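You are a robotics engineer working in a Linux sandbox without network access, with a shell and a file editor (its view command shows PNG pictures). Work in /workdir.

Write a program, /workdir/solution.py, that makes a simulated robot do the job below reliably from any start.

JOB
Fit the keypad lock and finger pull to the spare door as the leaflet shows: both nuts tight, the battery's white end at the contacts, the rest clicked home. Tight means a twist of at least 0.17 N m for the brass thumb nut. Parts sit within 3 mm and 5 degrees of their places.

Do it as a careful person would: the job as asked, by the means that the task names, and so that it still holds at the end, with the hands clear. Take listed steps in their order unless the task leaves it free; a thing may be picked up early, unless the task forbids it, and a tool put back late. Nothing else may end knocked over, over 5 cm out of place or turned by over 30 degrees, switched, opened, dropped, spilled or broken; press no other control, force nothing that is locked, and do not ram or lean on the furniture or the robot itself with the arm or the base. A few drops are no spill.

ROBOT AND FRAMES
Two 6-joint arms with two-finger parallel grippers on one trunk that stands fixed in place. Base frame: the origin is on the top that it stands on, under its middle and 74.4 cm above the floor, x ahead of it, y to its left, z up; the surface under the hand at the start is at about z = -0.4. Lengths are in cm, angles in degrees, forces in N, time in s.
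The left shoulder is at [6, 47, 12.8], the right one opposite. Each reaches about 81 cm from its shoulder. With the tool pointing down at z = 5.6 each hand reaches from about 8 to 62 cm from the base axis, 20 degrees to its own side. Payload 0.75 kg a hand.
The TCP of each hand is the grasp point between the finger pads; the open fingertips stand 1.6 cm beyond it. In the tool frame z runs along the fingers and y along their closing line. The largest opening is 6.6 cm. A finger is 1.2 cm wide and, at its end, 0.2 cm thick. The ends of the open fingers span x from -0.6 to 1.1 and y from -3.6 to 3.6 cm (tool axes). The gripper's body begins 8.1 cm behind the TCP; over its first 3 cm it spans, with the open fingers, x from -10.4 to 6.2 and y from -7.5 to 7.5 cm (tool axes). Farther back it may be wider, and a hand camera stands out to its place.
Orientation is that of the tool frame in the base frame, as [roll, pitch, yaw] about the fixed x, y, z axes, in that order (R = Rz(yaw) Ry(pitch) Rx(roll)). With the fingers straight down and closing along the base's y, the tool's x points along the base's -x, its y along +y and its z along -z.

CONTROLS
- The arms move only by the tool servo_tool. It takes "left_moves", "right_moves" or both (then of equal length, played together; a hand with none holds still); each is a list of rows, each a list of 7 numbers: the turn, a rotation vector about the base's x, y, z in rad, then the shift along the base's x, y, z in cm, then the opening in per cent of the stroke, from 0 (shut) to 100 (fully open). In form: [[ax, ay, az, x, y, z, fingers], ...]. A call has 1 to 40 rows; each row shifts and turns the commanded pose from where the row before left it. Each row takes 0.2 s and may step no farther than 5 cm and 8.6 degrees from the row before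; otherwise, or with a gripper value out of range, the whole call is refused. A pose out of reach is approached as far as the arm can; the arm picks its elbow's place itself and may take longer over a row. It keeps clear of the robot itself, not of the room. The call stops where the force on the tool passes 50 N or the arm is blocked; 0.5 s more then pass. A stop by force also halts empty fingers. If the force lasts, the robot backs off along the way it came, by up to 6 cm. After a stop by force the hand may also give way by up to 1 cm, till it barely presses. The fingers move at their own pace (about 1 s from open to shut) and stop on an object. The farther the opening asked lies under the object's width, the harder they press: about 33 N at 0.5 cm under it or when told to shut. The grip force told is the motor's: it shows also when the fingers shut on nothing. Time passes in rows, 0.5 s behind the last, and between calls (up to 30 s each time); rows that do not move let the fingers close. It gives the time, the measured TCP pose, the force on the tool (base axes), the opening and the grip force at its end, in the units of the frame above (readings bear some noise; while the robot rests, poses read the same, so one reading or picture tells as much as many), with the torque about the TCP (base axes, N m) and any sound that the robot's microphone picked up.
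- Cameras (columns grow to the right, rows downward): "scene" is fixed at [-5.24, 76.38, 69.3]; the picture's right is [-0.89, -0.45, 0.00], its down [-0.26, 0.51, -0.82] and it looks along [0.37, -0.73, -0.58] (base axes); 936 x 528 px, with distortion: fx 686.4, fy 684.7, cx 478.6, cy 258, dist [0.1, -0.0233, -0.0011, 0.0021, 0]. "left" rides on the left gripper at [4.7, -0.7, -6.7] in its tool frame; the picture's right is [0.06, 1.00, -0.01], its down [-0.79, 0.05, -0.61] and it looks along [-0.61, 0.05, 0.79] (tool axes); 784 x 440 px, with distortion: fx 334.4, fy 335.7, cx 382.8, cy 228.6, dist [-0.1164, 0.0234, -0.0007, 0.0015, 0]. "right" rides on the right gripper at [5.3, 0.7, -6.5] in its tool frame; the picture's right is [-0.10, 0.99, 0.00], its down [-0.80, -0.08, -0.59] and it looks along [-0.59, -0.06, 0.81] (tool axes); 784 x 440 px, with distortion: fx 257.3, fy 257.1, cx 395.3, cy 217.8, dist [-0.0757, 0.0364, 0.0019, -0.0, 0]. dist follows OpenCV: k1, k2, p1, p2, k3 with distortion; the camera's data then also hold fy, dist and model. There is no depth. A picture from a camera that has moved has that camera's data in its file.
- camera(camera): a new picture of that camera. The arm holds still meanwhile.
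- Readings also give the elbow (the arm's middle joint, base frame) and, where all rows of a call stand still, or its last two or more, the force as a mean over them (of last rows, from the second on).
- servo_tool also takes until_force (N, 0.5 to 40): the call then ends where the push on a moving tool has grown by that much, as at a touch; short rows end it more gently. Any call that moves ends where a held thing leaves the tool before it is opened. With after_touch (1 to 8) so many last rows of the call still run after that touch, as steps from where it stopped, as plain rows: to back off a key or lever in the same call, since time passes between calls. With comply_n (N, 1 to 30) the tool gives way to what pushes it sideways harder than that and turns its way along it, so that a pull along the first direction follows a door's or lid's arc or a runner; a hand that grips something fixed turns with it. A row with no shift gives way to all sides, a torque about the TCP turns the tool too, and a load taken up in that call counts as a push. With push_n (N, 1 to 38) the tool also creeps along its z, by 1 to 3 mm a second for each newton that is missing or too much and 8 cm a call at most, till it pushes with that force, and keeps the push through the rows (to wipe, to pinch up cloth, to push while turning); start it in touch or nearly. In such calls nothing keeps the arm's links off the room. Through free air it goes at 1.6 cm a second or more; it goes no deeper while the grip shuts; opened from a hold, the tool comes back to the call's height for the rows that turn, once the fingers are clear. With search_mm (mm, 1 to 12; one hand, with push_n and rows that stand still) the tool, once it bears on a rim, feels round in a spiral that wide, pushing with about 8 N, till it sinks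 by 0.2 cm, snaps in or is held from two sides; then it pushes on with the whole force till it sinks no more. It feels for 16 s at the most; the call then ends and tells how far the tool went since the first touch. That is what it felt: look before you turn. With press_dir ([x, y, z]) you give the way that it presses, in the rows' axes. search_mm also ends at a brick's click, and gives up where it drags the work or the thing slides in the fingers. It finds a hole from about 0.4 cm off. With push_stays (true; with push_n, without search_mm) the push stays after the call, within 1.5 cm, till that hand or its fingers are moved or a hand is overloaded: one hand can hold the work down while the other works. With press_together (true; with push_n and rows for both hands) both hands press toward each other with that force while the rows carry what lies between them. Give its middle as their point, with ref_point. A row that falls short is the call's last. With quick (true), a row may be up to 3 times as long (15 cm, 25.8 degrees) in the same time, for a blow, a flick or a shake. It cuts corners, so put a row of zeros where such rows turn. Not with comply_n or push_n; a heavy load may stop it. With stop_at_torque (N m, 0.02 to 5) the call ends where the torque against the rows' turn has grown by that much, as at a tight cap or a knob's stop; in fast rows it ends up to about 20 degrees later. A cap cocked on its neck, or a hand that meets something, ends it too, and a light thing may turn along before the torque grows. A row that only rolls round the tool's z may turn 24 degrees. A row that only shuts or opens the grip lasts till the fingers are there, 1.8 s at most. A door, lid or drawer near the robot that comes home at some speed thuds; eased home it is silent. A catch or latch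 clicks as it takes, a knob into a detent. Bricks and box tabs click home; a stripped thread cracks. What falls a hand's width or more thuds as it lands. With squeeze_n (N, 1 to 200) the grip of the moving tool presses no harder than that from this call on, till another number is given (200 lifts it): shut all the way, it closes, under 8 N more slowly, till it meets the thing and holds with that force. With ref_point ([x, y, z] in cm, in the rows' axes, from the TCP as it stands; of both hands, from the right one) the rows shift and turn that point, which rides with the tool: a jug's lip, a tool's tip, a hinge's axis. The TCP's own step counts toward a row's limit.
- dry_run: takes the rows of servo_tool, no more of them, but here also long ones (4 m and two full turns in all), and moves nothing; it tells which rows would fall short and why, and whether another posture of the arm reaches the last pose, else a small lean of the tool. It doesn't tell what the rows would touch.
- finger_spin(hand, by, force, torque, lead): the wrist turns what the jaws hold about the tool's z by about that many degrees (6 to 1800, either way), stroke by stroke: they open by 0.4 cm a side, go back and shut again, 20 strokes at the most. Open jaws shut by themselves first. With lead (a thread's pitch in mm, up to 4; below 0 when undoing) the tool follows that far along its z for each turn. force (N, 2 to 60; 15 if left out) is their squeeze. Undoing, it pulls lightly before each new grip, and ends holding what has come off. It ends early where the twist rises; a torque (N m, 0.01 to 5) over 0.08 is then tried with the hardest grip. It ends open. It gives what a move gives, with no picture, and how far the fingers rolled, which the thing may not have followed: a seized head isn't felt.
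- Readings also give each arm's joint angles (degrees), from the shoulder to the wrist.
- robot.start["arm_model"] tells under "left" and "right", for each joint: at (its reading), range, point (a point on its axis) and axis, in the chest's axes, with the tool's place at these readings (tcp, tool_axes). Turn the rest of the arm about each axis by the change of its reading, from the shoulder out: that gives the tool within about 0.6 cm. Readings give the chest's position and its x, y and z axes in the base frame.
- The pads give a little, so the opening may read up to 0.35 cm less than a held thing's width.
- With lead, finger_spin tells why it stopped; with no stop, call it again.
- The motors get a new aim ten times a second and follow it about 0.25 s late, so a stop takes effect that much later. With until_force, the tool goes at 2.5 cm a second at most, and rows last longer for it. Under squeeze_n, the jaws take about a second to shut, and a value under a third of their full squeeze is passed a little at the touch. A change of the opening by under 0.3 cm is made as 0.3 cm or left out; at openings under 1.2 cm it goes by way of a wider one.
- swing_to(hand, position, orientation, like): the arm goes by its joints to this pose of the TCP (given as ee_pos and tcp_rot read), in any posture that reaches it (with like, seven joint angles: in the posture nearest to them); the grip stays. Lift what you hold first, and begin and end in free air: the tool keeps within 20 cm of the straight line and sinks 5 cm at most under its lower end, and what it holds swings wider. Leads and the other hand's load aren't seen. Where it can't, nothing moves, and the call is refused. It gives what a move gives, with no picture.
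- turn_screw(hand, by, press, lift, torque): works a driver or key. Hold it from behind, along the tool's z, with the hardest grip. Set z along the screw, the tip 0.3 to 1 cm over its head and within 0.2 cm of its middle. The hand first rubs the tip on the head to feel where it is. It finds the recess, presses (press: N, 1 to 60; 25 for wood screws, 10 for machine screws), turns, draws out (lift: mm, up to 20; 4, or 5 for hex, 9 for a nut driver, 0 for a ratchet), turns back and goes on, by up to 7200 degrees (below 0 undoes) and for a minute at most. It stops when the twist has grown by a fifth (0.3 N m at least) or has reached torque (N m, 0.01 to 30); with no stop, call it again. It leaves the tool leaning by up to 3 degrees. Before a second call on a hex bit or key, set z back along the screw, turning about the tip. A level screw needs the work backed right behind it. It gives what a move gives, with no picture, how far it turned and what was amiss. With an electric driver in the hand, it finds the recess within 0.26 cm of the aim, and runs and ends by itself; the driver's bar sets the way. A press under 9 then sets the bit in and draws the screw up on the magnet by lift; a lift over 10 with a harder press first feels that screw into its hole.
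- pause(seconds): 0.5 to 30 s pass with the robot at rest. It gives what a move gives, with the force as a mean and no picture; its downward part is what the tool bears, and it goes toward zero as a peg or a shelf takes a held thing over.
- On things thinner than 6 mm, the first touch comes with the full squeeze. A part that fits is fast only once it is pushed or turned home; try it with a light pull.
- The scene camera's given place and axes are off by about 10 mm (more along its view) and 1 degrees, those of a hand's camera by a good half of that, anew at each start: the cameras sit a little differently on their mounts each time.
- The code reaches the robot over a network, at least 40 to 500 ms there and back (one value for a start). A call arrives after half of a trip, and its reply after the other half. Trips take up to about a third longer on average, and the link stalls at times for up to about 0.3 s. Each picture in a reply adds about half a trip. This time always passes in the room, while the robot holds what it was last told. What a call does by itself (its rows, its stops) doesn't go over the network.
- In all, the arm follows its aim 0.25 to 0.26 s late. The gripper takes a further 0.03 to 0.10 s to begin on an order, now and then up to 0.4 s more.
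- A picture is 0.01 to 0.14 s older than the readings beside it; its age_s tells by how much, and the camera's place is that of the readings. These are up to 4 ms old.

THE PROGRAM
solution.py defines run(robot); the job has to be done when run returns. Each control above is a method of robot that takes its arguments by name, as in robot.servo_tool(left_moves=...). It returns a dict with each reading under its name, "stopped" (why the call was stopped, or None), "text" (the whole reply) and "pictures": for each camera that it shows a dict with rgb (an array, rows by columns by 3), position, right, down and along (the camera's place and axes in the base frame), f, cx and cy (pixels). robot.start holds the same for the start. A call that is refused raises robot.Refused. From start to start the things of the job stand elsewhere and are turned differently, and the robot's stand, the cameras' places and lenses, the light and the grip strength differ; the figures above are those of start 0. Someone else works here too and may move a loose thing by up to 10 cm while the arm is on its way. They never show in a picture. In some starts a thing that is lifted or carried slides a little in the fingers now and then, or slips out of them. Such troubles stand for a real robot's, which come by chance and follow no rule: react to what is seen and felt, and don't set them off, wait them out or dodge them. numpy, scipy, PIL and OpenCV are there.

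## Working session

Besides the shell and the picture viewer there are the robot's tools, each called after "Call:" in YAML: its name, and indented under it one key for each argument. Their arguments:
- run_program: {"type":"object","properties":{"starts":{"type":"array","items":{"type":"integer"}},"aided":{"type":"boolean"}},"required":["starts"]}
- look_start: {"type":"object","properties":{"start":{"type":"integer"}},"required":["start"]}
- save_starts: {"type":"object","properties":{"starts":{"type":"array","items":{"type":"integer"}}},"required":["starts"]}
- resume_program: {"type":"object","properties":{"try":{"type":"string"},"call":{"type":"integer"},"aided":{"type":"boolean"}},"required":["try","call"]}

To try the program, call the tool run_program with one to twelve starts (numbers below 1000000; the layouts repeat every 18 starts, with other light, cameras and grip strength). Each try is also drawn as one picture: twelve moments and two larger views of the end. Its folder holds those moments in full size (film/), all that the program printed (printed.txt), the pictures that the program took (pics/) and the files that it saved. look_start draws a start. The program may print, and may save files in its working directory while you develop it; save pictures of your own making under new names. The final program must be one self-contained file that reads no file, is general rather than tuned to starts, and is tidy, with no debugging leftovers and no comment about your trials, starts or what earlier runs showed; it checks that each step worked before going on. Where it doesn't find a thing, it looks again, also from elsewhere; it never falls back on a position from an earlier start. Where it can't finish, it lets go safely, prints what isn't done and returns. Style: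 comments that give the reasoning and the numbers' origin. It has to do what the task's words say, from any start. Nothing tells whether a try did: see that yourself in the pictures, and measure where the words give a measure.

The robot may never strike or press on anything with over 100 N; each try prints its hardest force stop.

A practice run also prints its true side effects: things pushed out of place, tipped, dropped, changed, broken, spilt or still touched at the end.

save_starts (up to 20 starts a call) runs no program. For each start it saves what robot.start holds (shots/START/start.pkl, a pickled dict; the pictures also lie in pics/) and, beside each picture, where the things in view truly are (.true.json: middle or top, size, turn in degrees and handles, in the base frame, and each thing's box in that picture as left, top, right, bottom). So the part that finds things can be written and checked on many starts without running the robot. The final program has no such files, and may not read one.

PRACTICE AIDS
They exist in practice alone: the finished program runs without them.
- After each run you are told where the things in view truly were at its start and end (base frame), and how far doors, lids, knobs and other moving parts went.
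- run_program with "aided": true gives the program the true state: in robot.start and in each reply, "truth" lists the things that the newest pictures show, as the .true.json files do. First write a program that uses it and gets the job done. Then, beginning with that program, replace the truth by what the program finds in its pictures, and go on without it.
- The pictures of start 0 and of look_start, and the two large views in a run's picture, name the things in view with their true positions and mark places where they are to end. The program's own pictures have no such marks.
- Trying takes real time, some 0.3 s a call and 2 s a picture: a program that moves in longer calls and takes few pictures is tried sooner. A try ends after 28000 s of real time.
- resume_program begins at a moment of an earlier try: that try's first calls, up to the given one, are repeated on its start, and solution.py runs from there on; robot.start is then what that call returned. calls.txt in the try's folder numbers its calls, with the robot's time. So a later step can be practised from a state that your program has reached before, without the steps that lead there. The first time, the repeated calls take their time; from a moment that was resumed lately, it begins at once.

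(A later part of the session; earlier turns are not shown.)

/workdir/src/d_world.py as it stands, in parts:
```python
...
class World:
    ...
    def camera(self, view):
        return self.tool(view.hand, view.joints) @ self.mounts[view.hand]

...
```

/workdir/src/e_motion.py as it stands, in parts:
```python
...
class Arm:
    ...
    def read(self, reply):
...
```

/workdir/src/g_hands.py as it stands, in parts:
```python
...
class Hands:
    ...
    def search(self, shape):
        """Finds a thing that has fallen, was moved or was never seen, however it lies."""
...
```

View /workdir/runs/059_start139/pics/000_right.png

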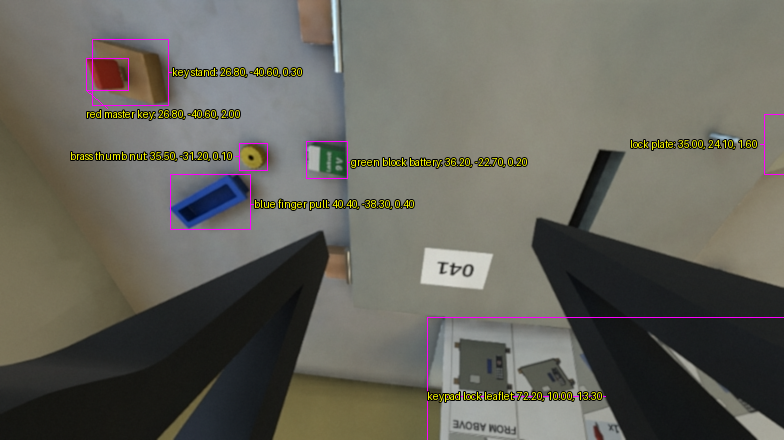

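```bash
cd /workdir; ls runs/058_start139/pics | grep png | tr '\n' ' '; python - <<'E'
import cv2,numpy as np,glob
fs=sorted(glob.glob('/workdir/runs/058_start139/pics/*_right.png'))
fs=[f for f in fs if 64<int(f.split('/')[-1][:3])<101]
print(fs)
ims=[cv2.imread(f) for f in fs][:6]
while len(ims)%2: ims.append(ims[0]*0)
cv2.imwrite('/workdir/dev/m.jpg',np.vstack([np.hstack(ims[i:i+2]) for i in range(0,len(ims),2)]))
E
sed -n 225,262p runs/057_start139/calls.txt | cut -c1-200
```

```text
000_left.png 000_right.png 000_scene.png 007_left.png 011_left.png 016_left.png 021_left.png 026_left.png 031_left.png 036_left.png 040_left.png 046_right.png 050_right.png 055_right.png 060_right.png 065_right.png 070_right.png 075_right.png 079_right.png 085_right.png 091_right.png 097_right.png 104_right.png 116_right.png 121_right.png 127_right.png 133_right.png 142_right.png ['/workdir/runs/058_start139/pics/065_right.png', '/workdir/runs/058_start139/pics/070_right.png', '/workdir/runs/058_start139/pics/075_right.png', '/workdir/runs/058_start139/pics/079_right.png', '/workdir/runs/058_start139/pics/085_right.png', '/workdir/runs/058_start139/pics/091_right.png', '/workdir/runs/058_start139/pics/097_right.png']
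225 361.1 s pause
226 361.2 s camera
227 362.1 s dry_run
228 369.1 s servo_tool
229 369.1 s dry_run
230 372.6 s servo_tool
231 373.6 s pause
232 373.7 s camera
233 374.6 s dry_run
234 374.7 s dry_run
235 377.6 s servo_tool
236 378.6 s pause
237 378.7 s camera
238 381.2 s servo_tool
239 382.4 s servo_tool
240 385.2 s servo_tool
241 386.2 s pause
242 386.3 s camera
243 388.1 s servo_tool
244 389.1 s servo_tool
245 389.9 s servo_tool
246 390.6 s servo_tool
247 391.6 s servo_tool
248 392.7 s pause
249 392.8 s camera
250 394.7 s servo_tool
251 395.7 s servo_tool
252 396.7 s servo_tool
253 398.1 s servo_tool
254 399.6 s servo_tool
255 400.3 s dry_run
256 400.4 s dry_run
257 404.6 s servo_tool
258 405.6 s pause
259 405.7 s camera
260 407.6 s servo_tool
261 408.6 s servo_tool
262 411.2 s servo_tool
```

```bash
cd /workdir; python - <<'E'
import cv2,numpy as np,glob
fs=[f'/workdir/runs/058_start139/pics/{n:03d}_right.png' for n in (85,91,97,104,116,121)]
ims=[cv2.imread(f) for f in fs][:6]
cv2.imwrite('/workdir/dev/m.jpg',np.vstack([np.hstack(ims[i:i+2]) for i in range(0,len(ims),2)]))
E
cat src/e_motion.py
```

```text
# ------------------------------------------------------------------------------------------
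# Moving. Rows are relative and friction holds each joint up to a degree off its aim, so every
# move starts from the reading and is checked by the reading. Poses here are the tool's true ones.
# ------------------------------------------------------------------------------------------

STROKE = 6.6
# A joint that is nudged sticks and then jumps; one that comes the same way each time, slowing
# down, stops alike to a tenth of a degree. The run-up is about twice each joint's dead band.
RUN_UP = np.array([2.0, -4.0, -3.0, 1.8, 1.8, 2.2]) * DEG
RUN_UP_COURSE = (0.5, 1, 1, 0.6, 0.38, 0.25, 0.17, 0.1, 0.05, 0, 0)
STIFFNESS = np.array([65, 238, 238, 73, 72, 20]) * 100.0  # N cm for each rad off a joint's aim


class Setback(Exception):
    """A step went wrong, and is worth another try."""


class Impasse(Exception):
    """The job cannot go on."""


class Arm:
    def __init__(self, robot, world, hand):
        self.robot, self.world, self.hand = robot, world, hand
        self.opening = STROKE
        # The shape in the fingers, its width, and its pose in the tool's frame: now and as taken.
        self.held = self.held_width = self.grip = self.first_grip = None
        self.fits = False  # whether that part can be fitted as it is held
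        self.read(robot.start)
        self.aim = self.reading  # the commanded pose, reckoned since the hand was last free
        picture = robot.start["pictures"].get(hand) or robot.camera(camera=hand)["pictures"][hand]
        axes = np.column_stack([picture["right"], picture["down"], picture["along"]])
        self.stated_mount = inv(self.reading) @ pose(rot(rotvec(axes)), picture["position"])

    def read(self, reply):
        hand, self.reply = self.hand, reply
        turn = Rotation.from_euler("xyz", reply[hand + "_tcp_rot"], degrees=True).as_matrix()
        self.width = reply[hand + "_gripper_width"]
        for sound in re.findall("snap|pop", str(reply.get("heard"))):
            self.world.clicked = sound == "snap"  # a catch that lets go again pops
            if sound == "pop":
                print("A catch has let go.")
        self.force = np.array(reply.get(hand + "_mean force", reply[hand + "_wrist_force"]))
        # Joints and pose come rounded; taken together they are finer than either.
        q = np.delete(reply[hand + "_joint angles"], 2) * DEG
        miss = to_twist(inv(forward(hand, q)[0]) @ pose(turn, reply[hand + "_ee_pos"]))
        grain = np.array([0.03 * DEG] * 3 + [0.008] * 3)
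        table = np.vstack([jacobian(hand, q) / grain[:, None], np.eye(6) / (0.05 * DEG)])
        self.q = q + np.linalg.lstsq(table, np.r_[miss / grain, np.zeros(6)], rcond=None)[0]
        self.reading = forward(hand, self.q)[0]
        self.twist = -self.reading[:3, 2] @ reply[hand + "_moment"]  # against turning clockwise

    @property
    def tool(self):
        return self.world.tool(self.hand, self.q)

    def joints(self, tool):
        q = self.world.joints(self.hand, tool)
        if q is None:
            raise Setback(f"the {self.hand} arm cannot reach {tool[:3, 3].round()}")
        return q

    def rows(self, poses, longest=(8 * DEG, 4.5)):
        opening = float(np.clip(100 * self.opening / STROKE, 0, 100))
        rows = []
        for before, after in zip(poses, poses[1:]):
            step = np.r_[rotvec(after[:3, :3] @ before[:3, :3].T), after[:3, 3] - before[:3, 3]]
            parts = int(max(norm(step.reshape(2, 3)) / longest)) + 1
            rows += [[*(step / parts).tolist(), opening]] * parts
        return rows

    def can_reach(self, tool):
        """Asks the robot whether its own body leaves room for this pose and for a run-up to it."""
        goal = self.world.joints(self.hand, tool)
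        if goal is None:
            return False
        poses = self.course(self.q, goal + RUN_UP, 0)[::-5][::-1][1:]
        poses += [forward(self.hand, goal + share * RUN_UP)[0] for share in (1, -0.2)]
        rows = self.rows([self.reading] + poses, (np.pi, 100))
        text = self.robot.dry_run(**{self.hand + "_moves": rows})["text"]
        short = re.findall(r"\d+", text.partition("(")[0])
        return "robot's body" not in text or int(short[-1]) < len(rows) - 1

    def send(self, poses, **options):
        """Shifts the arm's aim as from each of these readings to the next. Tells why it stopped."""
        rows = self.rows(poses)
        self.aim = pose(poses[-1][:3, :3] @ poses[0][:3, :3].T @ self.aim[:3, :3],
                        self.aim[:3, 3] + poses[-1][:3, 3] - poses[0][:3, 3])
        for first in range(0, len(rows), 40):
            moves = {self.hand + "_moves": rows[first:first + 40]}
            self.read(self.robot.servo_tool(**moves, **options))
            why = self.reply["stopped"] or ("out of reach" in self.reply["text"] and "out of reach")
            if why:
                self.aim = self.reading
            self.check_hold()
            if why:
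                return why
        return None

    def check_hold(self):
        """The opening tells when a part has turned in the fingers, or has fallen out of them."""
        if self.held and abs(self.width - self.held_width) > 0.3:
            self.read(self.robot.pause(seconds=1.5))
            LOG("   SLIP", self.held.name, self.held_width, self.width, (self.tool @ self.grip)[:3, 3])  # dev
            shape, self.held_width, self.fits = self.held, self.width, False
            if self.width < (3.0 if shape is STAND else 0.35):  # the stand's key may stay behind
                self.held = None
                self.world.lost[shape] = self.tool @ self.grip
            raise Setback(f"the {shape.name} has slipped")

    def move_freely(self, poses):
        why = self.send(poses)
        self.aim = self.reading
        if why:
            raise Setback(f"the {self.hand} arm was stopped: {why}")

    def relax(self):
        """Takes the aim back to where the hand is, so that it no longer presses."""
        self.send([self.aim, self.reading, self.reading])

    def press(self, point, forces):
        """Bears on a point of the tool with these forces in turn.

        An aim that merely lies deeper would also push outward, half as hard; so each joint is
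        wound up by just the torque that the force needs.
        """
        local = np.array(forces) @ self.tool[:3, :3]
        torques = np.c_[np.cross(point, local), local] @ jacobian(self.hand, self.q)
        return self.send([self.aim] + [forward(self.hand, q)[0] for q in self.q + torques / STIFFNESS])

    def set_fingers(self, opening, **options):
        self.opening = opening
        self.send([self.reading] * 3, **options)

    def shift(self, by, step=0.5, **options):
        count = int(norm(np.array(by)) / step) + 1
        return self.send([at(*np.array(by) * share) for share in np.linspace(0, 1, count + 1)],
                         **options)

    def sink(self, free, more):
        """Goes down by a distance that is free, and then by up to so much more, as long as it can.

        It rests on something once it presses with 10 N and its aim lies 0.4 cm under it; friction
        alone could give either of these, depending on the posture, but not both.
        """
        end = self.reading[2, 3] - free - more
        self.shift([0, 0, -free - 0.2], 0.2)
        for _ in range(20):
            lag = self.reading[2, 3] - self.aim[2, 3]
            if self.reading[2, 3] < end or lag > (0.4 if self.force[2] > 10 else 1.1):
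                break
            self.shift([0, 0, -0.2], 0.15)

    def advance(self, tool):
        """Goes on till level with this pose, in ever shorter steps, or till it meets something."""
        for _ in range(8):
            way = (tool - self.tool)[:3, 3]
            ahead = way @ tool[:3, 2]
            if ahead < 0.1:
                break
            self.shift(0.3 * way + tool[:3, 2] * max(0.4 * ahead, 0.13), 0.35)
            if self.force[2] > 16:  # more than friction shows as
                self.shift([0, 0, 0.25])
                break

    def turn(self, by, shift=(0, 0, 0), **options):
        shares = np.linspace(0, 1, int(norm(by) / (7 * DEG)) + 2)
        poses = [pose(rot(by * share), np.multiply(shift, share)) for share in shares]
        return self.send(poses, **options)

    def line(self, tool, step=1.5):
        goal = forward(self.hand, self.joints(tool))[0]
        twist = to_twist(inv(self.reading) @ goal)
        count = int(max(norm(twist[3:]), norm(twist[:3]) / (4 * DEG)) / step) + 1
        self.move_freely([self.reading @ from_twist(twist * share)
                          for share in np.linspace(0, 1, count + 1)])

    def within_reach(self, reading, spare):
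        """The same pose, drawn in toward the shoulder till so much of the arm's length is left."""
        wrist = reading[:3, 3] - HAND * reading[:3, 2] - SHOULDER[self.hand]
        excess = norm(wrist[:2]) - np.sqrt(max((ARM_LENGTH - spare)**2 - wrist[2]**2, 1))
        return at(*(-max(excess, 0) * unit(wrist[:2]))) @ reading

    def rise(self, height, step=1.0):
        """Straight up until the TCP is at least at this height."""
        for _ in range(5):
            missing = height - self.tool[2, 3]
            if missing < 0.1:
                return
            lifts = np.linspace(0, missing + 0.8, int(missing / step) + 3)
            self.send([self.within_reach(at(z=lift) @ self.reading, 0.4) for lift in lifts])
        raise Setback(f"the {self.hand} hand is held down")

    def course(self, start, end, height):
        """Readings from one posture to another by the joints, with the TCP no lower than height."""
        ends = [forward(self.hand, q)[0] for q in (start, end)]
        count = int(max(norm(ends[1][:3, 3] - ends[0][:3, 3]) / 2.5,
                        abs(end - start).max() / (6 * DEG))) + 3
        heights = [max(height, self.world.tool(self.hand, q)[2, 3]) for q in (start, end)]
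        out = []
        for share in (1 - np.cos(np.linspace(0, np.pi, count + 1))) / 2:
            q = start + share * (end - start)
            lift = np.interp(share, (0, 1), heights) - self.world.tool(self.hand, q)[2, 3]
            # On the way the aim runs up to a centimetre ahead, and it too must stay within reach.
            spare = np.interp(share, (0, 0.1, 0.9, 1), (0.4, 1.5, 1.5, 0.4))
            out.append(self.within_reach(at(z=lift) @ forward(self.hand, q)[0], spare))
        return out

    def settle(self, tool, miss_of, tries):
        """Repeats a run-up from above until miss_of(the tool's pose) is under 1; tells that miss."""
        goal = self.joints(tool)
        run_up = RUN_UP * [1, 1, -1 if goal[2] < 25 * DEG else 1, 1, 1, 1]  # keep the elbow bent
        aim, biases = self.q, []
        for _ in range(tries):
            # The first landing tells what to allow for; later ones are averaged against scatter.
            before, aim = aim, goal - (np.mean(biases[1:] or biases, axis=0) if biases else 0)
            course = [before] + [aim + run_up * share for share in RUN_UP_COURSE]
            self.move_freely([forward(self.hand, q)[0] for q in course])
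            biases.append(self.q - aim)
            if miss_of(self.tool) < 1:
                break
        LOG("   settle", len(biases), round(miss_of(self.tool), 2))  # dev
        return miss_of(self.tool)

    def view(self):
        self.read(self.robot.pause(seconds=0.5))  # the joints creep a little after a move
        picture = self.robot.camera(camera=self.hand)["pictures"][self.hand]
        holding = [(self.held, self.grip)] if self.held else []
        view = View(self.hand, picture, self.q, self.width, holding)
        if self.hand in self.world.mounts:
            view.blot_fingers(self.world.mounts[self.hand])
        VIEW(view)  # dev
        return view
```

View /workdir/dev/m.jpg

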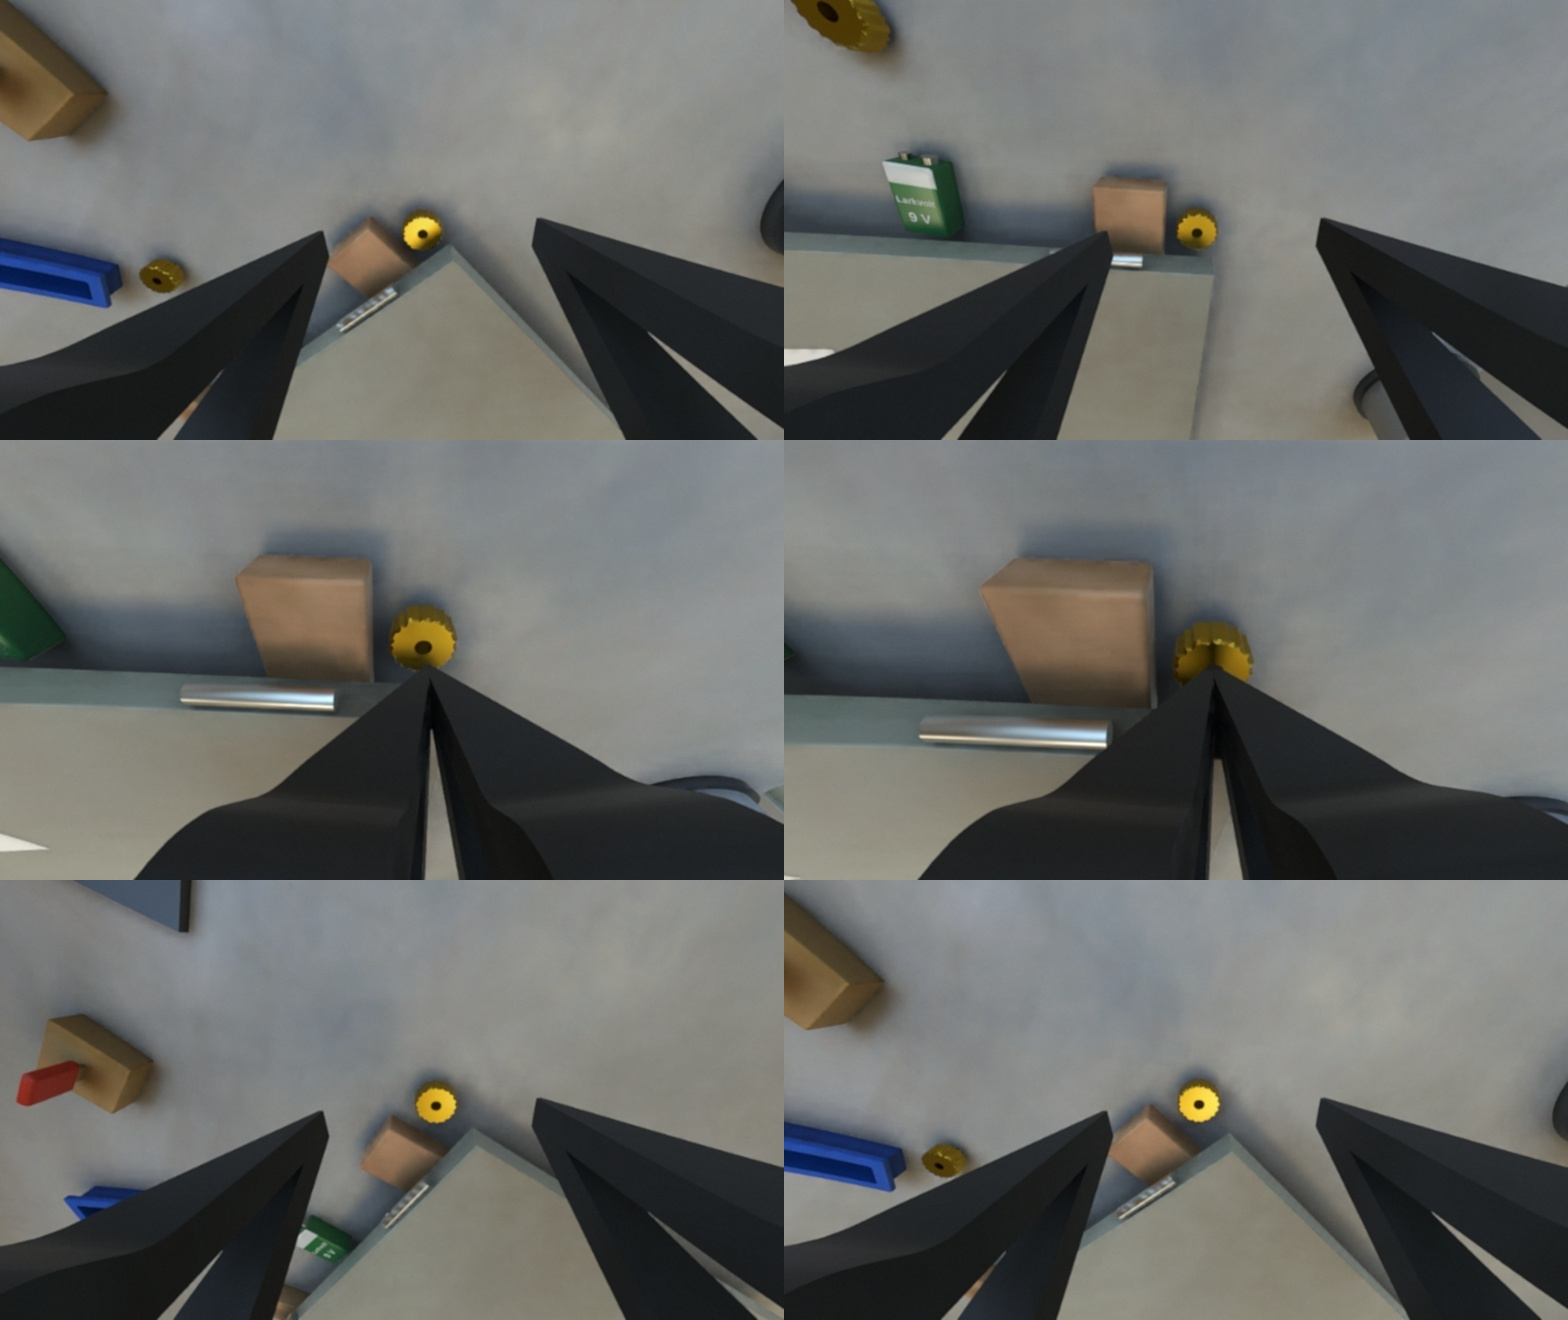

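```bash
cd /workdir; cp solution.py /tmp/solution_keep.py; cat > solution.py <<'E'
def run(robot):
    s = robot.start
    print({k: v for k, v in s.items() if k.startswith("right")})
    r = robot.camera(camera="right")
    print([(t["name"], t["centre"]) for t in r.get("truth", []) if "nut" in t["name"]])
E
```

```text
(no output)
```

Call:
resume_program:
  try: "057_start139"
  call: 248
  aided: true

```text
start 139: the program ran to its end; ended at 393 s after 1 calls; force stops 0; side effects: lock nut0 is still touched; picture: runs/060_start139/film.png
truly, at the start (base frame, cm): lock plate middle [35.0, 24.1, 1.6], turned 22.0 degrees; blue finger pull middle [40.4, -38.3, 0.4], turned 22.0 degrees; brass thumb nut middle [20.2, -19.4, 0.1], turned 154.0 degrees; brass thumb nut middle [35.5, -31.2, 0.1], turned 25.0 degrees; green block battery middle [36.2, -22.7, 0.2], turned 166.0 degrees; keypad cover middle [43.2, 44.0, 0.9], turned -147.0 degrees; silver lock knob middle [53.6, 23.1, 0.6], turned -125.0 degrees; red master key middle [26.8, -40.6, 2.0], turned 72.0 degrees; key stand middle [26.8, -40.6, 0.3], turned -108.0 degrees; keypad lock leaflet middle [72.2, 10.0, 13.3], turned -99.0 degrees
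truly, at the end (base frame, cm): lock plate middle [41.2, 10.5, 5.4], turned -97.0 degrees; blue finger pull middle [40.2, 3.0, 2.7], turned -97.0 degrees; brass thumb nut middle [20.4, -18.9, 0.1], turned 154.0 degrees; brass thumb nut middle [35.5, -31.2, 0.1], turned 25.0 degrees; green block battery middle [36.2, -22.7, 0.2], turned 166.0 degrees; keypad cover middle [43.2, 44.0, 0.9], turned -147.0 degrees; silver lock knob middle [53.6, 23.1, 0.6], turned -125.0 degrees; key stand middle [26.8, -40.6, 0.3], turned -108.0 degrees
{'right_ee_pos': [20.8, -19.44, 2.87], 'right_tcp_rot': [178.3, 26.4, -93.9], 'right_wrist_force': [-1.2, -5.6, 9.2], 'right_mean force': [-0.85, -5.24, 10.13], 'right_moment': [-0.02, -0.1, 0.02], 'right_gripper_width': 0.0, 'right_grip_force': 24.3, 'right_joint angles': [51.6, -4.0, 0.0, 142.3, 39.4, 25.7, -68.4], 'right_elbow': [8.4, -43.99, 43.1]}
[('brass thumb nut', [20.4, -18.9, 0.1]), ('brass thumb nut', [35.5, -31.2, 0.1])]
```

Call:
resume_program:
  try: "057_start139"
  call: 250
  aided: true

```text
start 139: the program ran to its end; ended at 395 s after 1 calls; force stops 0; side effects: the hand isn't clear of lock nut0; picture: runs/061_start139/film.png
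truly, at the start (base frame, cm): lock plate middle [35.0, 24.1, 1.6], turned 22.0 degrees; blue finger pull middle [40.4, -38.3, 0.4], turned 22.0 degrees; brass thumb nut middle [20.2, -19.4, 0.1], turned 154.0 degrees; brass thumb nut middle [35.5, -31.2, 0.1], turned 25.0 degrees; green block battery middle [36.2, -22.7, 0.2], turned 166.0 degrees; keypad cover middle [43.2, 44.0, 0.9], turned -147.0 degrees; silver lock knob middle [53.6, 23.1, 0.6], turned -125.0 degrees; red master key middle [26.8, -40.6, 2.0], turned 72.0 degrees; key stand middle [26.8, -40.6, 0.3], turned -108.0 degrees; keypad lock leaflet middle [72.2, 10.0, 13.3], turned -99.0 degrees
truly, at the end (base frame, cm): lock plate middle [41.2, 10.5, 5.4], turned -97.0 degrees; blue finger pull middle [40.2, 3.0, 2.7], turned -97.0 degrees; brass thumb nut middle [20.8, -18.6, 0.1], turned 155.0 degrees; brass thumb nut middle [35.5, -31.2, 0.1], turned 25.0 degrees; green block battery middle [36.2, -22.7, 0.2], turned 166.0 degrees; keypad cover middle [43.2, 44.0, 0.9], turned -147.0 degrees; silver lock knob middle [53.6, 23.1, 0.6], turned -125.0 degrees; red master key middle [26.8, -40.6, 2.0], turned 72.0 degrees; key stand middle [26.8, -40.6, 0.3], turned -108.0 degrees
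{'right_ee_pos': [18.8, -21.49, 2.36], 'right_tcp_rot': [177.5, 25.3, -93.7], 'right_wrist_force': [3.6, 2.5, -1.6], 'right_moment': [-0.06, 0.02, 0.07], 'right_gripper_width': 0.0, 'right_grip_force': 25.2, 'right_joint angles': [52.3, -7.3, 0.0, 147.1, 39.4, 25.6, -68.4], 'right_elbow': [7.3, -45.38, 43.3], "right joints allow a turn about the tool's z of": [240.0, -100.0]}
[('brass thumb nut', [20.8, -18.6, 0.1]), ('brass thumb nut', [35.5, -31.2, 0.1])]
```

```bash
cd /workdir; cp /tmp/solution_keep.py solution.py; ls runs | tail -3
```

```text
059_start139
060_start139
061_start139
```

```bash
cd /workdir; ls runs/060_start139/pics runs/061_start139/pics; python - <<'E'
import cv2,numpy as np,glob
fs=[sorted(glob.glob(f'/workdir/runs/{r}_start139/pics/*_right.png'))[-1] for r in ('060','061')]
ims=[cv2.resize(cv2.imread(f)[100:330,260:600],None,fx=2.2,fy=2.2) for f in fs]
cv2.imwrite('/workdir/dev/m.jpg',np.hstack(ims))
E
grep -h "slid\|at grasp" runs/05[58]_start{67,85,103,121,139,60,124}/log.txt 2>/dev/null | grep -B1 slid | cut -c1-150; grep -l "slid" runs/*/log.txt | wc -l
```

```text
runs/060_start139/pics:
286_right.json
286_right.png

runs/061_start139/pics:
288_right.json
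288_right.png
[80 161s]    at grasp [ 0.05  0.31 -0.21] r[-0.8 -0.  -0.6] [-5.5 -2.4 13. ] truth-est [-0.25  0.24  0.12] yaw 0.0 tilt 0
[84 166s]    slid 2.50 [-0.37 -0.37  0.06] r[ 0.3 -0.2  0.4] [1.7 4.3 3.7]
--
[177 313s]    at grasp [-0.02  0.05  0.02] r[ 0.4  0.2 -0.3] [-0.6 -0.9  1.9] truth-est [-0.5   0.33  0.  ] yaw 0.1 tilt 0
[181 318s]    slid 4.50 [ 0.11 -0.37  0.01] r[ 0.1 -0.2  0.1] [ 3.4 -3.7  4.9]
[245 411s]    at grasp [-0.4  -0.37 -0.4 ] r[ 0.6 -1.5  0.8] [-0.7 -1.9 10.8] truth-est [-0.07  0.8   0.1 ] yaw 0.0 tilt 0
[249 415s]    slid 2.50 [-0.44  0.11  0.16] r[-0.4 -0.  -0.3] [2.3 3.4 8.2]
--
[775 1400s]    at grasp [ 0.13 -0.12 -0.06] r[-0.1  0.3  0.6] [1.4 1.3 3. ] truth-est [-0.23  0.5   0.06] yaw 0.8 tilt 0
[779 1406s]    slid 2.50 [-0.68  0.51  0.13] r[-0.1 -0.3 -0.6] [-1.4  2.6  2.8]
--
[82 159s]    at grasp [-0.14 -0.13 -0.62] r[-0.4 -0.7  0.3] [-1.  -9.7 25.3] truth-est [-0.03  0.45  0.25] yaw -0.0 tilt 0
[86 163s]    slid 2.50 [-0.68 -0.33  0.06] r[ 0.3 -0.7  0. ] [2.6 5.7 8. ]
--
[147 283s]    at grasp [-0.01  0.01 -0.04] r[-0.   0.5  0. ] [-0.7 -0.7  2.3] truth-est [-0.05 -0.27  0.12] yaw -0.4 tilt 0
[151 293s]    slid 15.50 [ 0.21 -0.62  0.64] r[0.6 0.5 0.3] [-9.5  5.1  0.1]
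[218 399s]    at grasp [-0.01  0.05 -0.43] r[-0.2 -0.2 -0.2] [-3.2 -5.6 24.9] truth-est [-0.47  0.08  0.07] yaw 0.0 tilt 0
[222 403s]    slid 1.50 [0.32 0.53 0.  ] r[-0.5  0.8  0.3] [5.7 3.5 7.8]
96
```

View /workdir/dev/m.jpg

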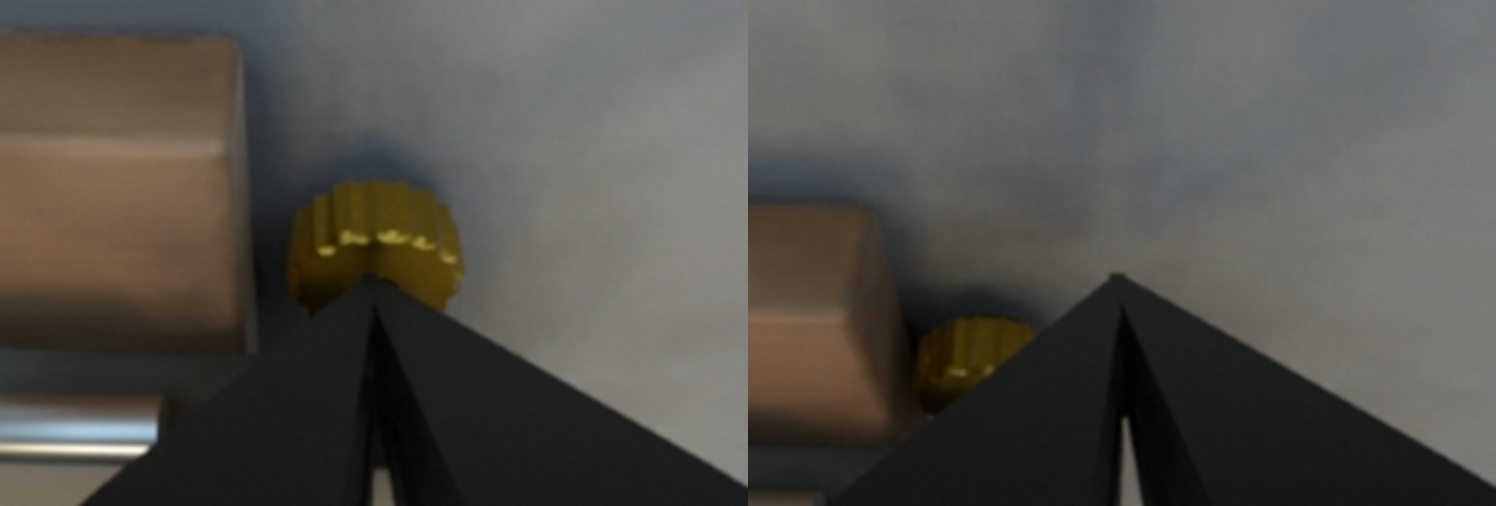

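```bash
cd /workdir; cat > dev/drags.py <<'E'
import glob,re,sys,numpy as np
from scipy.spatial.transform import Rotation as R
num=lambda s:[float(x) for x in re.findall(r'-?\d+\.\d*',s)]
for f in sorted(glob.glob('/workdir/runs/%s*/log.txt'%(sys.argv[1] if len(sys.argv)>1 else ''))):
    L=open(f).read().split('\n')
    for i,l in enumerate(L):
        if ' shut 0.0' in l or 'shut -0.0' in l:
            fe=[x for x in L[:i] if ' fetch ' in x]
            if not fe: continue
            fe=fe[-1]; sl=[x for x in L[i:i+7] if ' slid ' in x]
            if not sl: continue
            name=re.search(r'fetch (.*) (left|right)',fe).group(1); n=num(fe)
            if len(n)<9: continue
            M=R.from_rotvec(n[-3:],degrees=True).as_matrix(); lean=np.degrees(np.arcsin(M[2,0]))
            nx=[]
            for x in L[i+1:]:
                if 'at grasp' in x or '!!' in x: end=x; break
                if ' fetch '+name in x: nx.append(x)
            g=[x for x in L[i-3:i] if 'at grasp' in x][-1]; gn=num(g)
            d=np.hypot(*(np.array(num(nx[-1])[:2])-n[:2])) if nx else -1
            print(f.split('/')[-2],name[-6:],'lean %.0f'%lean,'dz %.2f Fz %.0f'%(gn[2],gn[8]),'plan %.1f'%num(sl[0])[0],'Fend %.0f'%num(sl[0])[-1],'moved %.1f'%d,len(nx),'True' in (nx or [''])[-1],'!!' in end and end[-40:])
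E
python dev/drags.py
```

```text
028_start33  cover lean -0 dz -0.31 Fz 13 plan 2.5 Fend 10 moved 1.9 1 True False
030_start69  cover lean -0 dz -0.74 Fz 14 plan 2.5 Fend 9 moved 1.4 2 True False
032_start87  cover lean 0 dz -0.40 Fz 16 plan 1.5 Fend 15 moved 1.2 1 True False
034_start78 mb nut lean 0 dz -0.41 Fz 20 plan 3.0 Fend 6 moved 2.2 1 True False
034_start78 attery lean 12 dz -0.32 Fz 14 plan 3.0 Fend 13 moved 2.9 1 True False
034_start78 knob lean -0 dz -0.54 Fz 27 plan 3.0 Fend 27 moved 2.8 1 True False
034_start87 mb nut lean -0 dz -0.44 Fz 15 plan 3.0 Fend 14 moved 2.6 1 True False
034_start87 attery lean 0 dz -0.55 Fz 14 plan 3.0 Fend 5 moved 2.7 1 False False
034_start87  cover lean 0 dz -0.79 Fz 18 plan 2.5 Fend 16 moved 1.7 2 True False
034_start87 knob lean -0 dz -0.55 Fz 16 plan 3.0 Fend 16 moved 2.7 1 False False
034_start96 mb nut lean 0 dz -0.49 Fz 15 plan 3.0 Fend 12 moved 2.4 1 True False
034_start96 attery lean 12 dz -0.29 Fz 13 plan 3.0 Fend 10 moved 2.3 1 True False
034_start96 knob lean -0 dz -0.55 Fz 13 plan 3.0 Fend 25 moved 2.5 1 True False
038_start103 mb nut lean 24 dz -0.38 Fz 12 plan 2.5 Fend -1 moved 3.0 1 False  the thumb nut is no longer where it was
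038_start105  cover lean -0 dz -0.34 Fz 14 plan 2.5 Fend 12 moved 1.9 1 True False
038_start114 mb nut lean 0 dz -0.43 Fz 26 plan 1.5 Fend 9 moved 0.8 1 True False
039_start105  cover lean -0 dz -0.72 Fz 16 plan 2.5 Fend 15 moved 1.6 1 True False
048_start114 mb nut lean 0 dz -0.39 Fz 18 plan 1.5 Fend 7 moved 0.9 1 True False
055_start121 mb nut lean 24 dz -0.40 Fz 11 plan 2.5 Fend 8 moved 2.3 1 False False
055_start123  cover lean -0 dz -0.78 Fz 19 plan 2.5 Fend 14 moved 1.3 1 True False
055_start60 mb nut lean 0 dz -0.43 Fz 25 plan 1.5 Fend 8 moved 0.9 2 True False
056_start122 attery lean -0 dz -0.61 Fz 18 plan 2.5 Fend 18 moved 1.6 7 False attery could not be brought within reach
058_start139 mb nut lean 12 dz -0.62 Fz 25 plan 2.5 Fend 8 moved 1.6 2 True False
```

```bash
cd /workdir; cat > solution.py <<'E'
def run(robot):
    for i in range(8):
        s = robot.servo_tool(right_moves=[[0,0,0,-0.25,-0.25,0,0]])
        r = robot.camera(camera="right")
        print(s["right_ee_pos"], s["right_wrist_force"], [(t["centre"], t["foot_top_z"]) for t in r.get("truth", []) if "nut" in t["name"]][:1])
E
```

```text
(no output)
```

Call:
resume_program:
  try: "057_start139"
  call: 248
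  aided: true

```text
start 139: the program ran to its end; ended at 400 s after 16 calls; force stops 0; side effects: the hand isn't clear of lock nut0; picture: runs/062_start139/film.png
truly, at the start (base frame, cm): lock plate middle [35.0, 24.1, 1.6], turned 22.0 degrees; blue finger pull middle [40.4, -38.3, 0.4], turned 22.0 degrees; brass thumb nut middle [20.2, -19.4, 0.1], turned 154.0 degrees; brass thumb nut middle [35.5, -31.2, 0.1], turned 25.0 degrees; green block battery middle [36.2, -22.7, 0.2], turned 166.0 degrees; keypad cover middle [43.2, 44.0, 0.9], turned -147.0 degrees; silver lock knob middle [53.6, 23.1, 0.6], turned -125.0 degrees; red master key middle [26.8, -40.6, 2.0], turned 72.0 degrees; key stand middle [26.8, -40.6, 0.3], turned -108.0 degrees; keypad lock leaflet middle [72.2, 10.0, 13.3], turned -99.0 degrees
truly, at the end (base frame, cm): lock plate middle [41.2, 10.5, 5.4], turned -97.0 degrees; blue finger pull middle [40.2, 3.0, 2.7], turned -97.0 degrees; brass thumb nut middle [20.4, -18.9, 0.1], turned 156.0 degrees; brass thumb nut middle [35.5, -31.2, 0.1], turned 25.0 degrees; green block battery middle [36.2, -22.7, 0.2], turned 166.0 degrees; keypad cover middle [43.2, 44.0, 0.9], turned -147.0 degrees; silver lock knob middle [53.6, 23.1, 0.6], turned -125.0 degrees; red master key middle [26.8, -40.6, 2.0], turned 72.0 degrees; key stand middle [26.8, -40.6, 0.3], turned -108.0 degrees
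[20.8, -19.45, 2.88] [4.5, 4.1, 5.0] [([20.4, -18.9, 0.1], [-0.6, 0.8])]
[20.63, -19.72, 2.9] [3.8, 2.7, 6.5] [([20.3, -19.1, 0.2], [-0.8, 1.2])]
[20.29, -20.06, 2.91] [3.3, 1.5, 6.0] [([20.0, -19.3, 0.4], [-1.0, 1.7])]
[19.71, -20.46, 2.55] [1.4, 1.5, 0.3] [([20.0, -19.2, 0.3], [-1.1, 1.7])]
[19.38, -20.74, 2.35] [3.2, 3.2, -2.4] [([20.2, -19.0, 0.2], [-0.8, 1.3])]
[19.11, -21.01, 2.3] [2.8, 3.1, -1.8] [([20.4, -18.9, 0.1], [-0.6, 0.8])]
[18.78, -21.24, 2.32] [4.1, 2.9, -1.2] [([20.4, -18.9, 0.1], [-0.6, 0.8])]
[18.56, -21.54, 2.35] [3.1, 2.7, -1.6] [([20.4, -18.9, 0.1], [-0.6, 0.8])]
```

```bash
cd /workdir; cp /tmp/solution_keep.py solution.py; python - <<'E'
import cv2,numpy as np,glob
fs=sorted(glob.glob(f'/workdir/runs/062_start139/pics/*_right.png'))[-8:]
ims=[cv2.resize(cv2.imread(f)[150:300,330:520],None,fx=2,fy=2) for f in fs]
cv2.imwrite('/workdir/dev/m.jpg',np.vstack([np.hstack(ims[:4]),np.hstack(ims[4:])]))
E
```

```text
(no output)
```

View /workdir/dev/m.jpg

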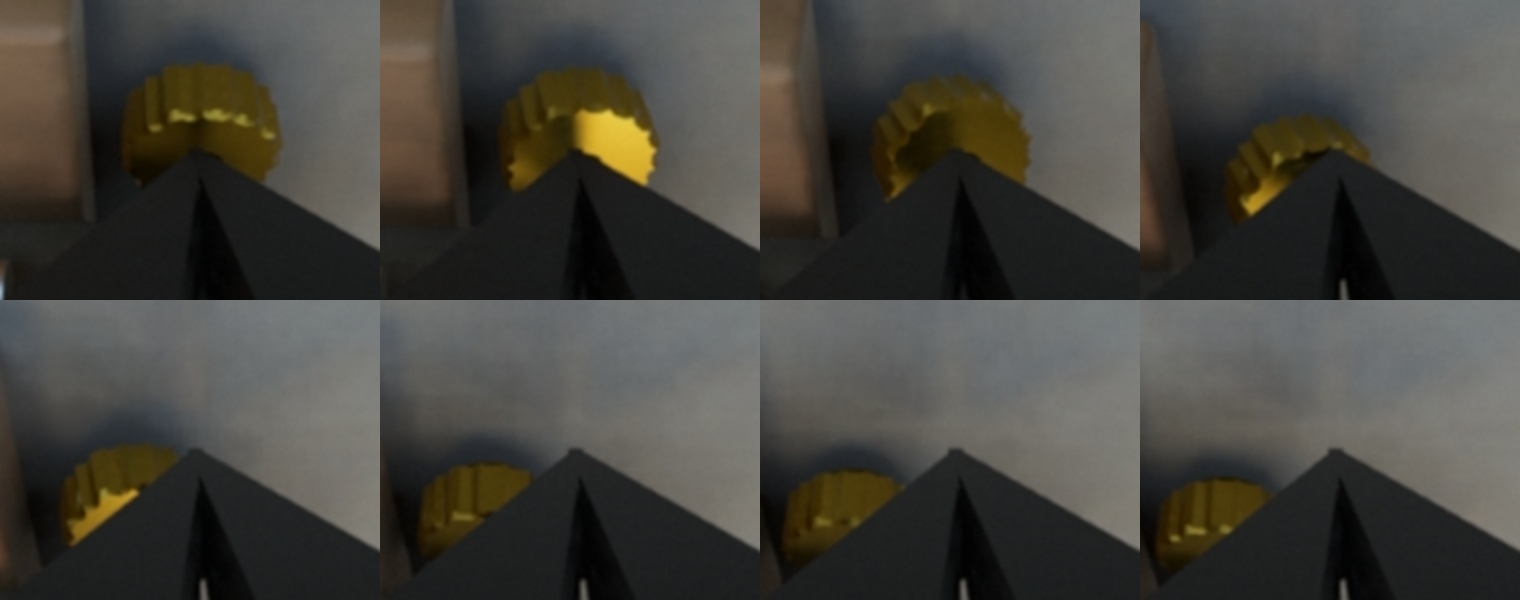

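```bash
cd /workdir; cmp solution.py dev/final_d.py && echo same; cat dev/build.py; cat dev/force_drag.py
```

```text
same
import glob,sys,re
s=''.join(open(f).read().rstrip('\n')+'\n\n\n' for f in sorted(glob.glob('/workdir/src/[a-z]_*.py')))
if len(sys.argv)>1 and sys.argv[1]=='final':
    s='\n'.join(l for l in s.split('\n') if not l.endswith('# dev')).rstrip('\n')+'\n'
else:
    for f in sys.argv[1:]: s+=open(f).read()+'\n'
    s+=open('/workdir/dev/hook.py').read()
open('/workdir/solution.py','w').write(s); compile(s,'solution.py','exec')
# practice only: the first pick of each small part is a drag
import sys as _sys
_dragged=set(); _gc=grasp_cost; _draw=Job.draw_out
def grasp_cost(room,hand,shape,T,grasp):
    return _gc(room,hand,shape,T,grasp)+60*bool(grasp.width and shape in (NUT,KNOB,BATTERY) and shape not in _dragged and _sys._getframe(1).f_code.co_name=='choose')
def _d(self,arm,spot,grasp,slide):
    _dragged.add(spot.shape); return _draw(self,arm,spot,grasp,slide)
Job.draw_out=_d
_way=way_out
def way_out(room,hand,shape,T,grasp):
    s=_way(room,hand,shape,T,grasp)
    if s and not grasp.width and len(s)<5 and shape in (NUT,KNOB,BATTERY) and shape not in _dragged: s=s+[s[-1]@m for m in s]
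    return s
```

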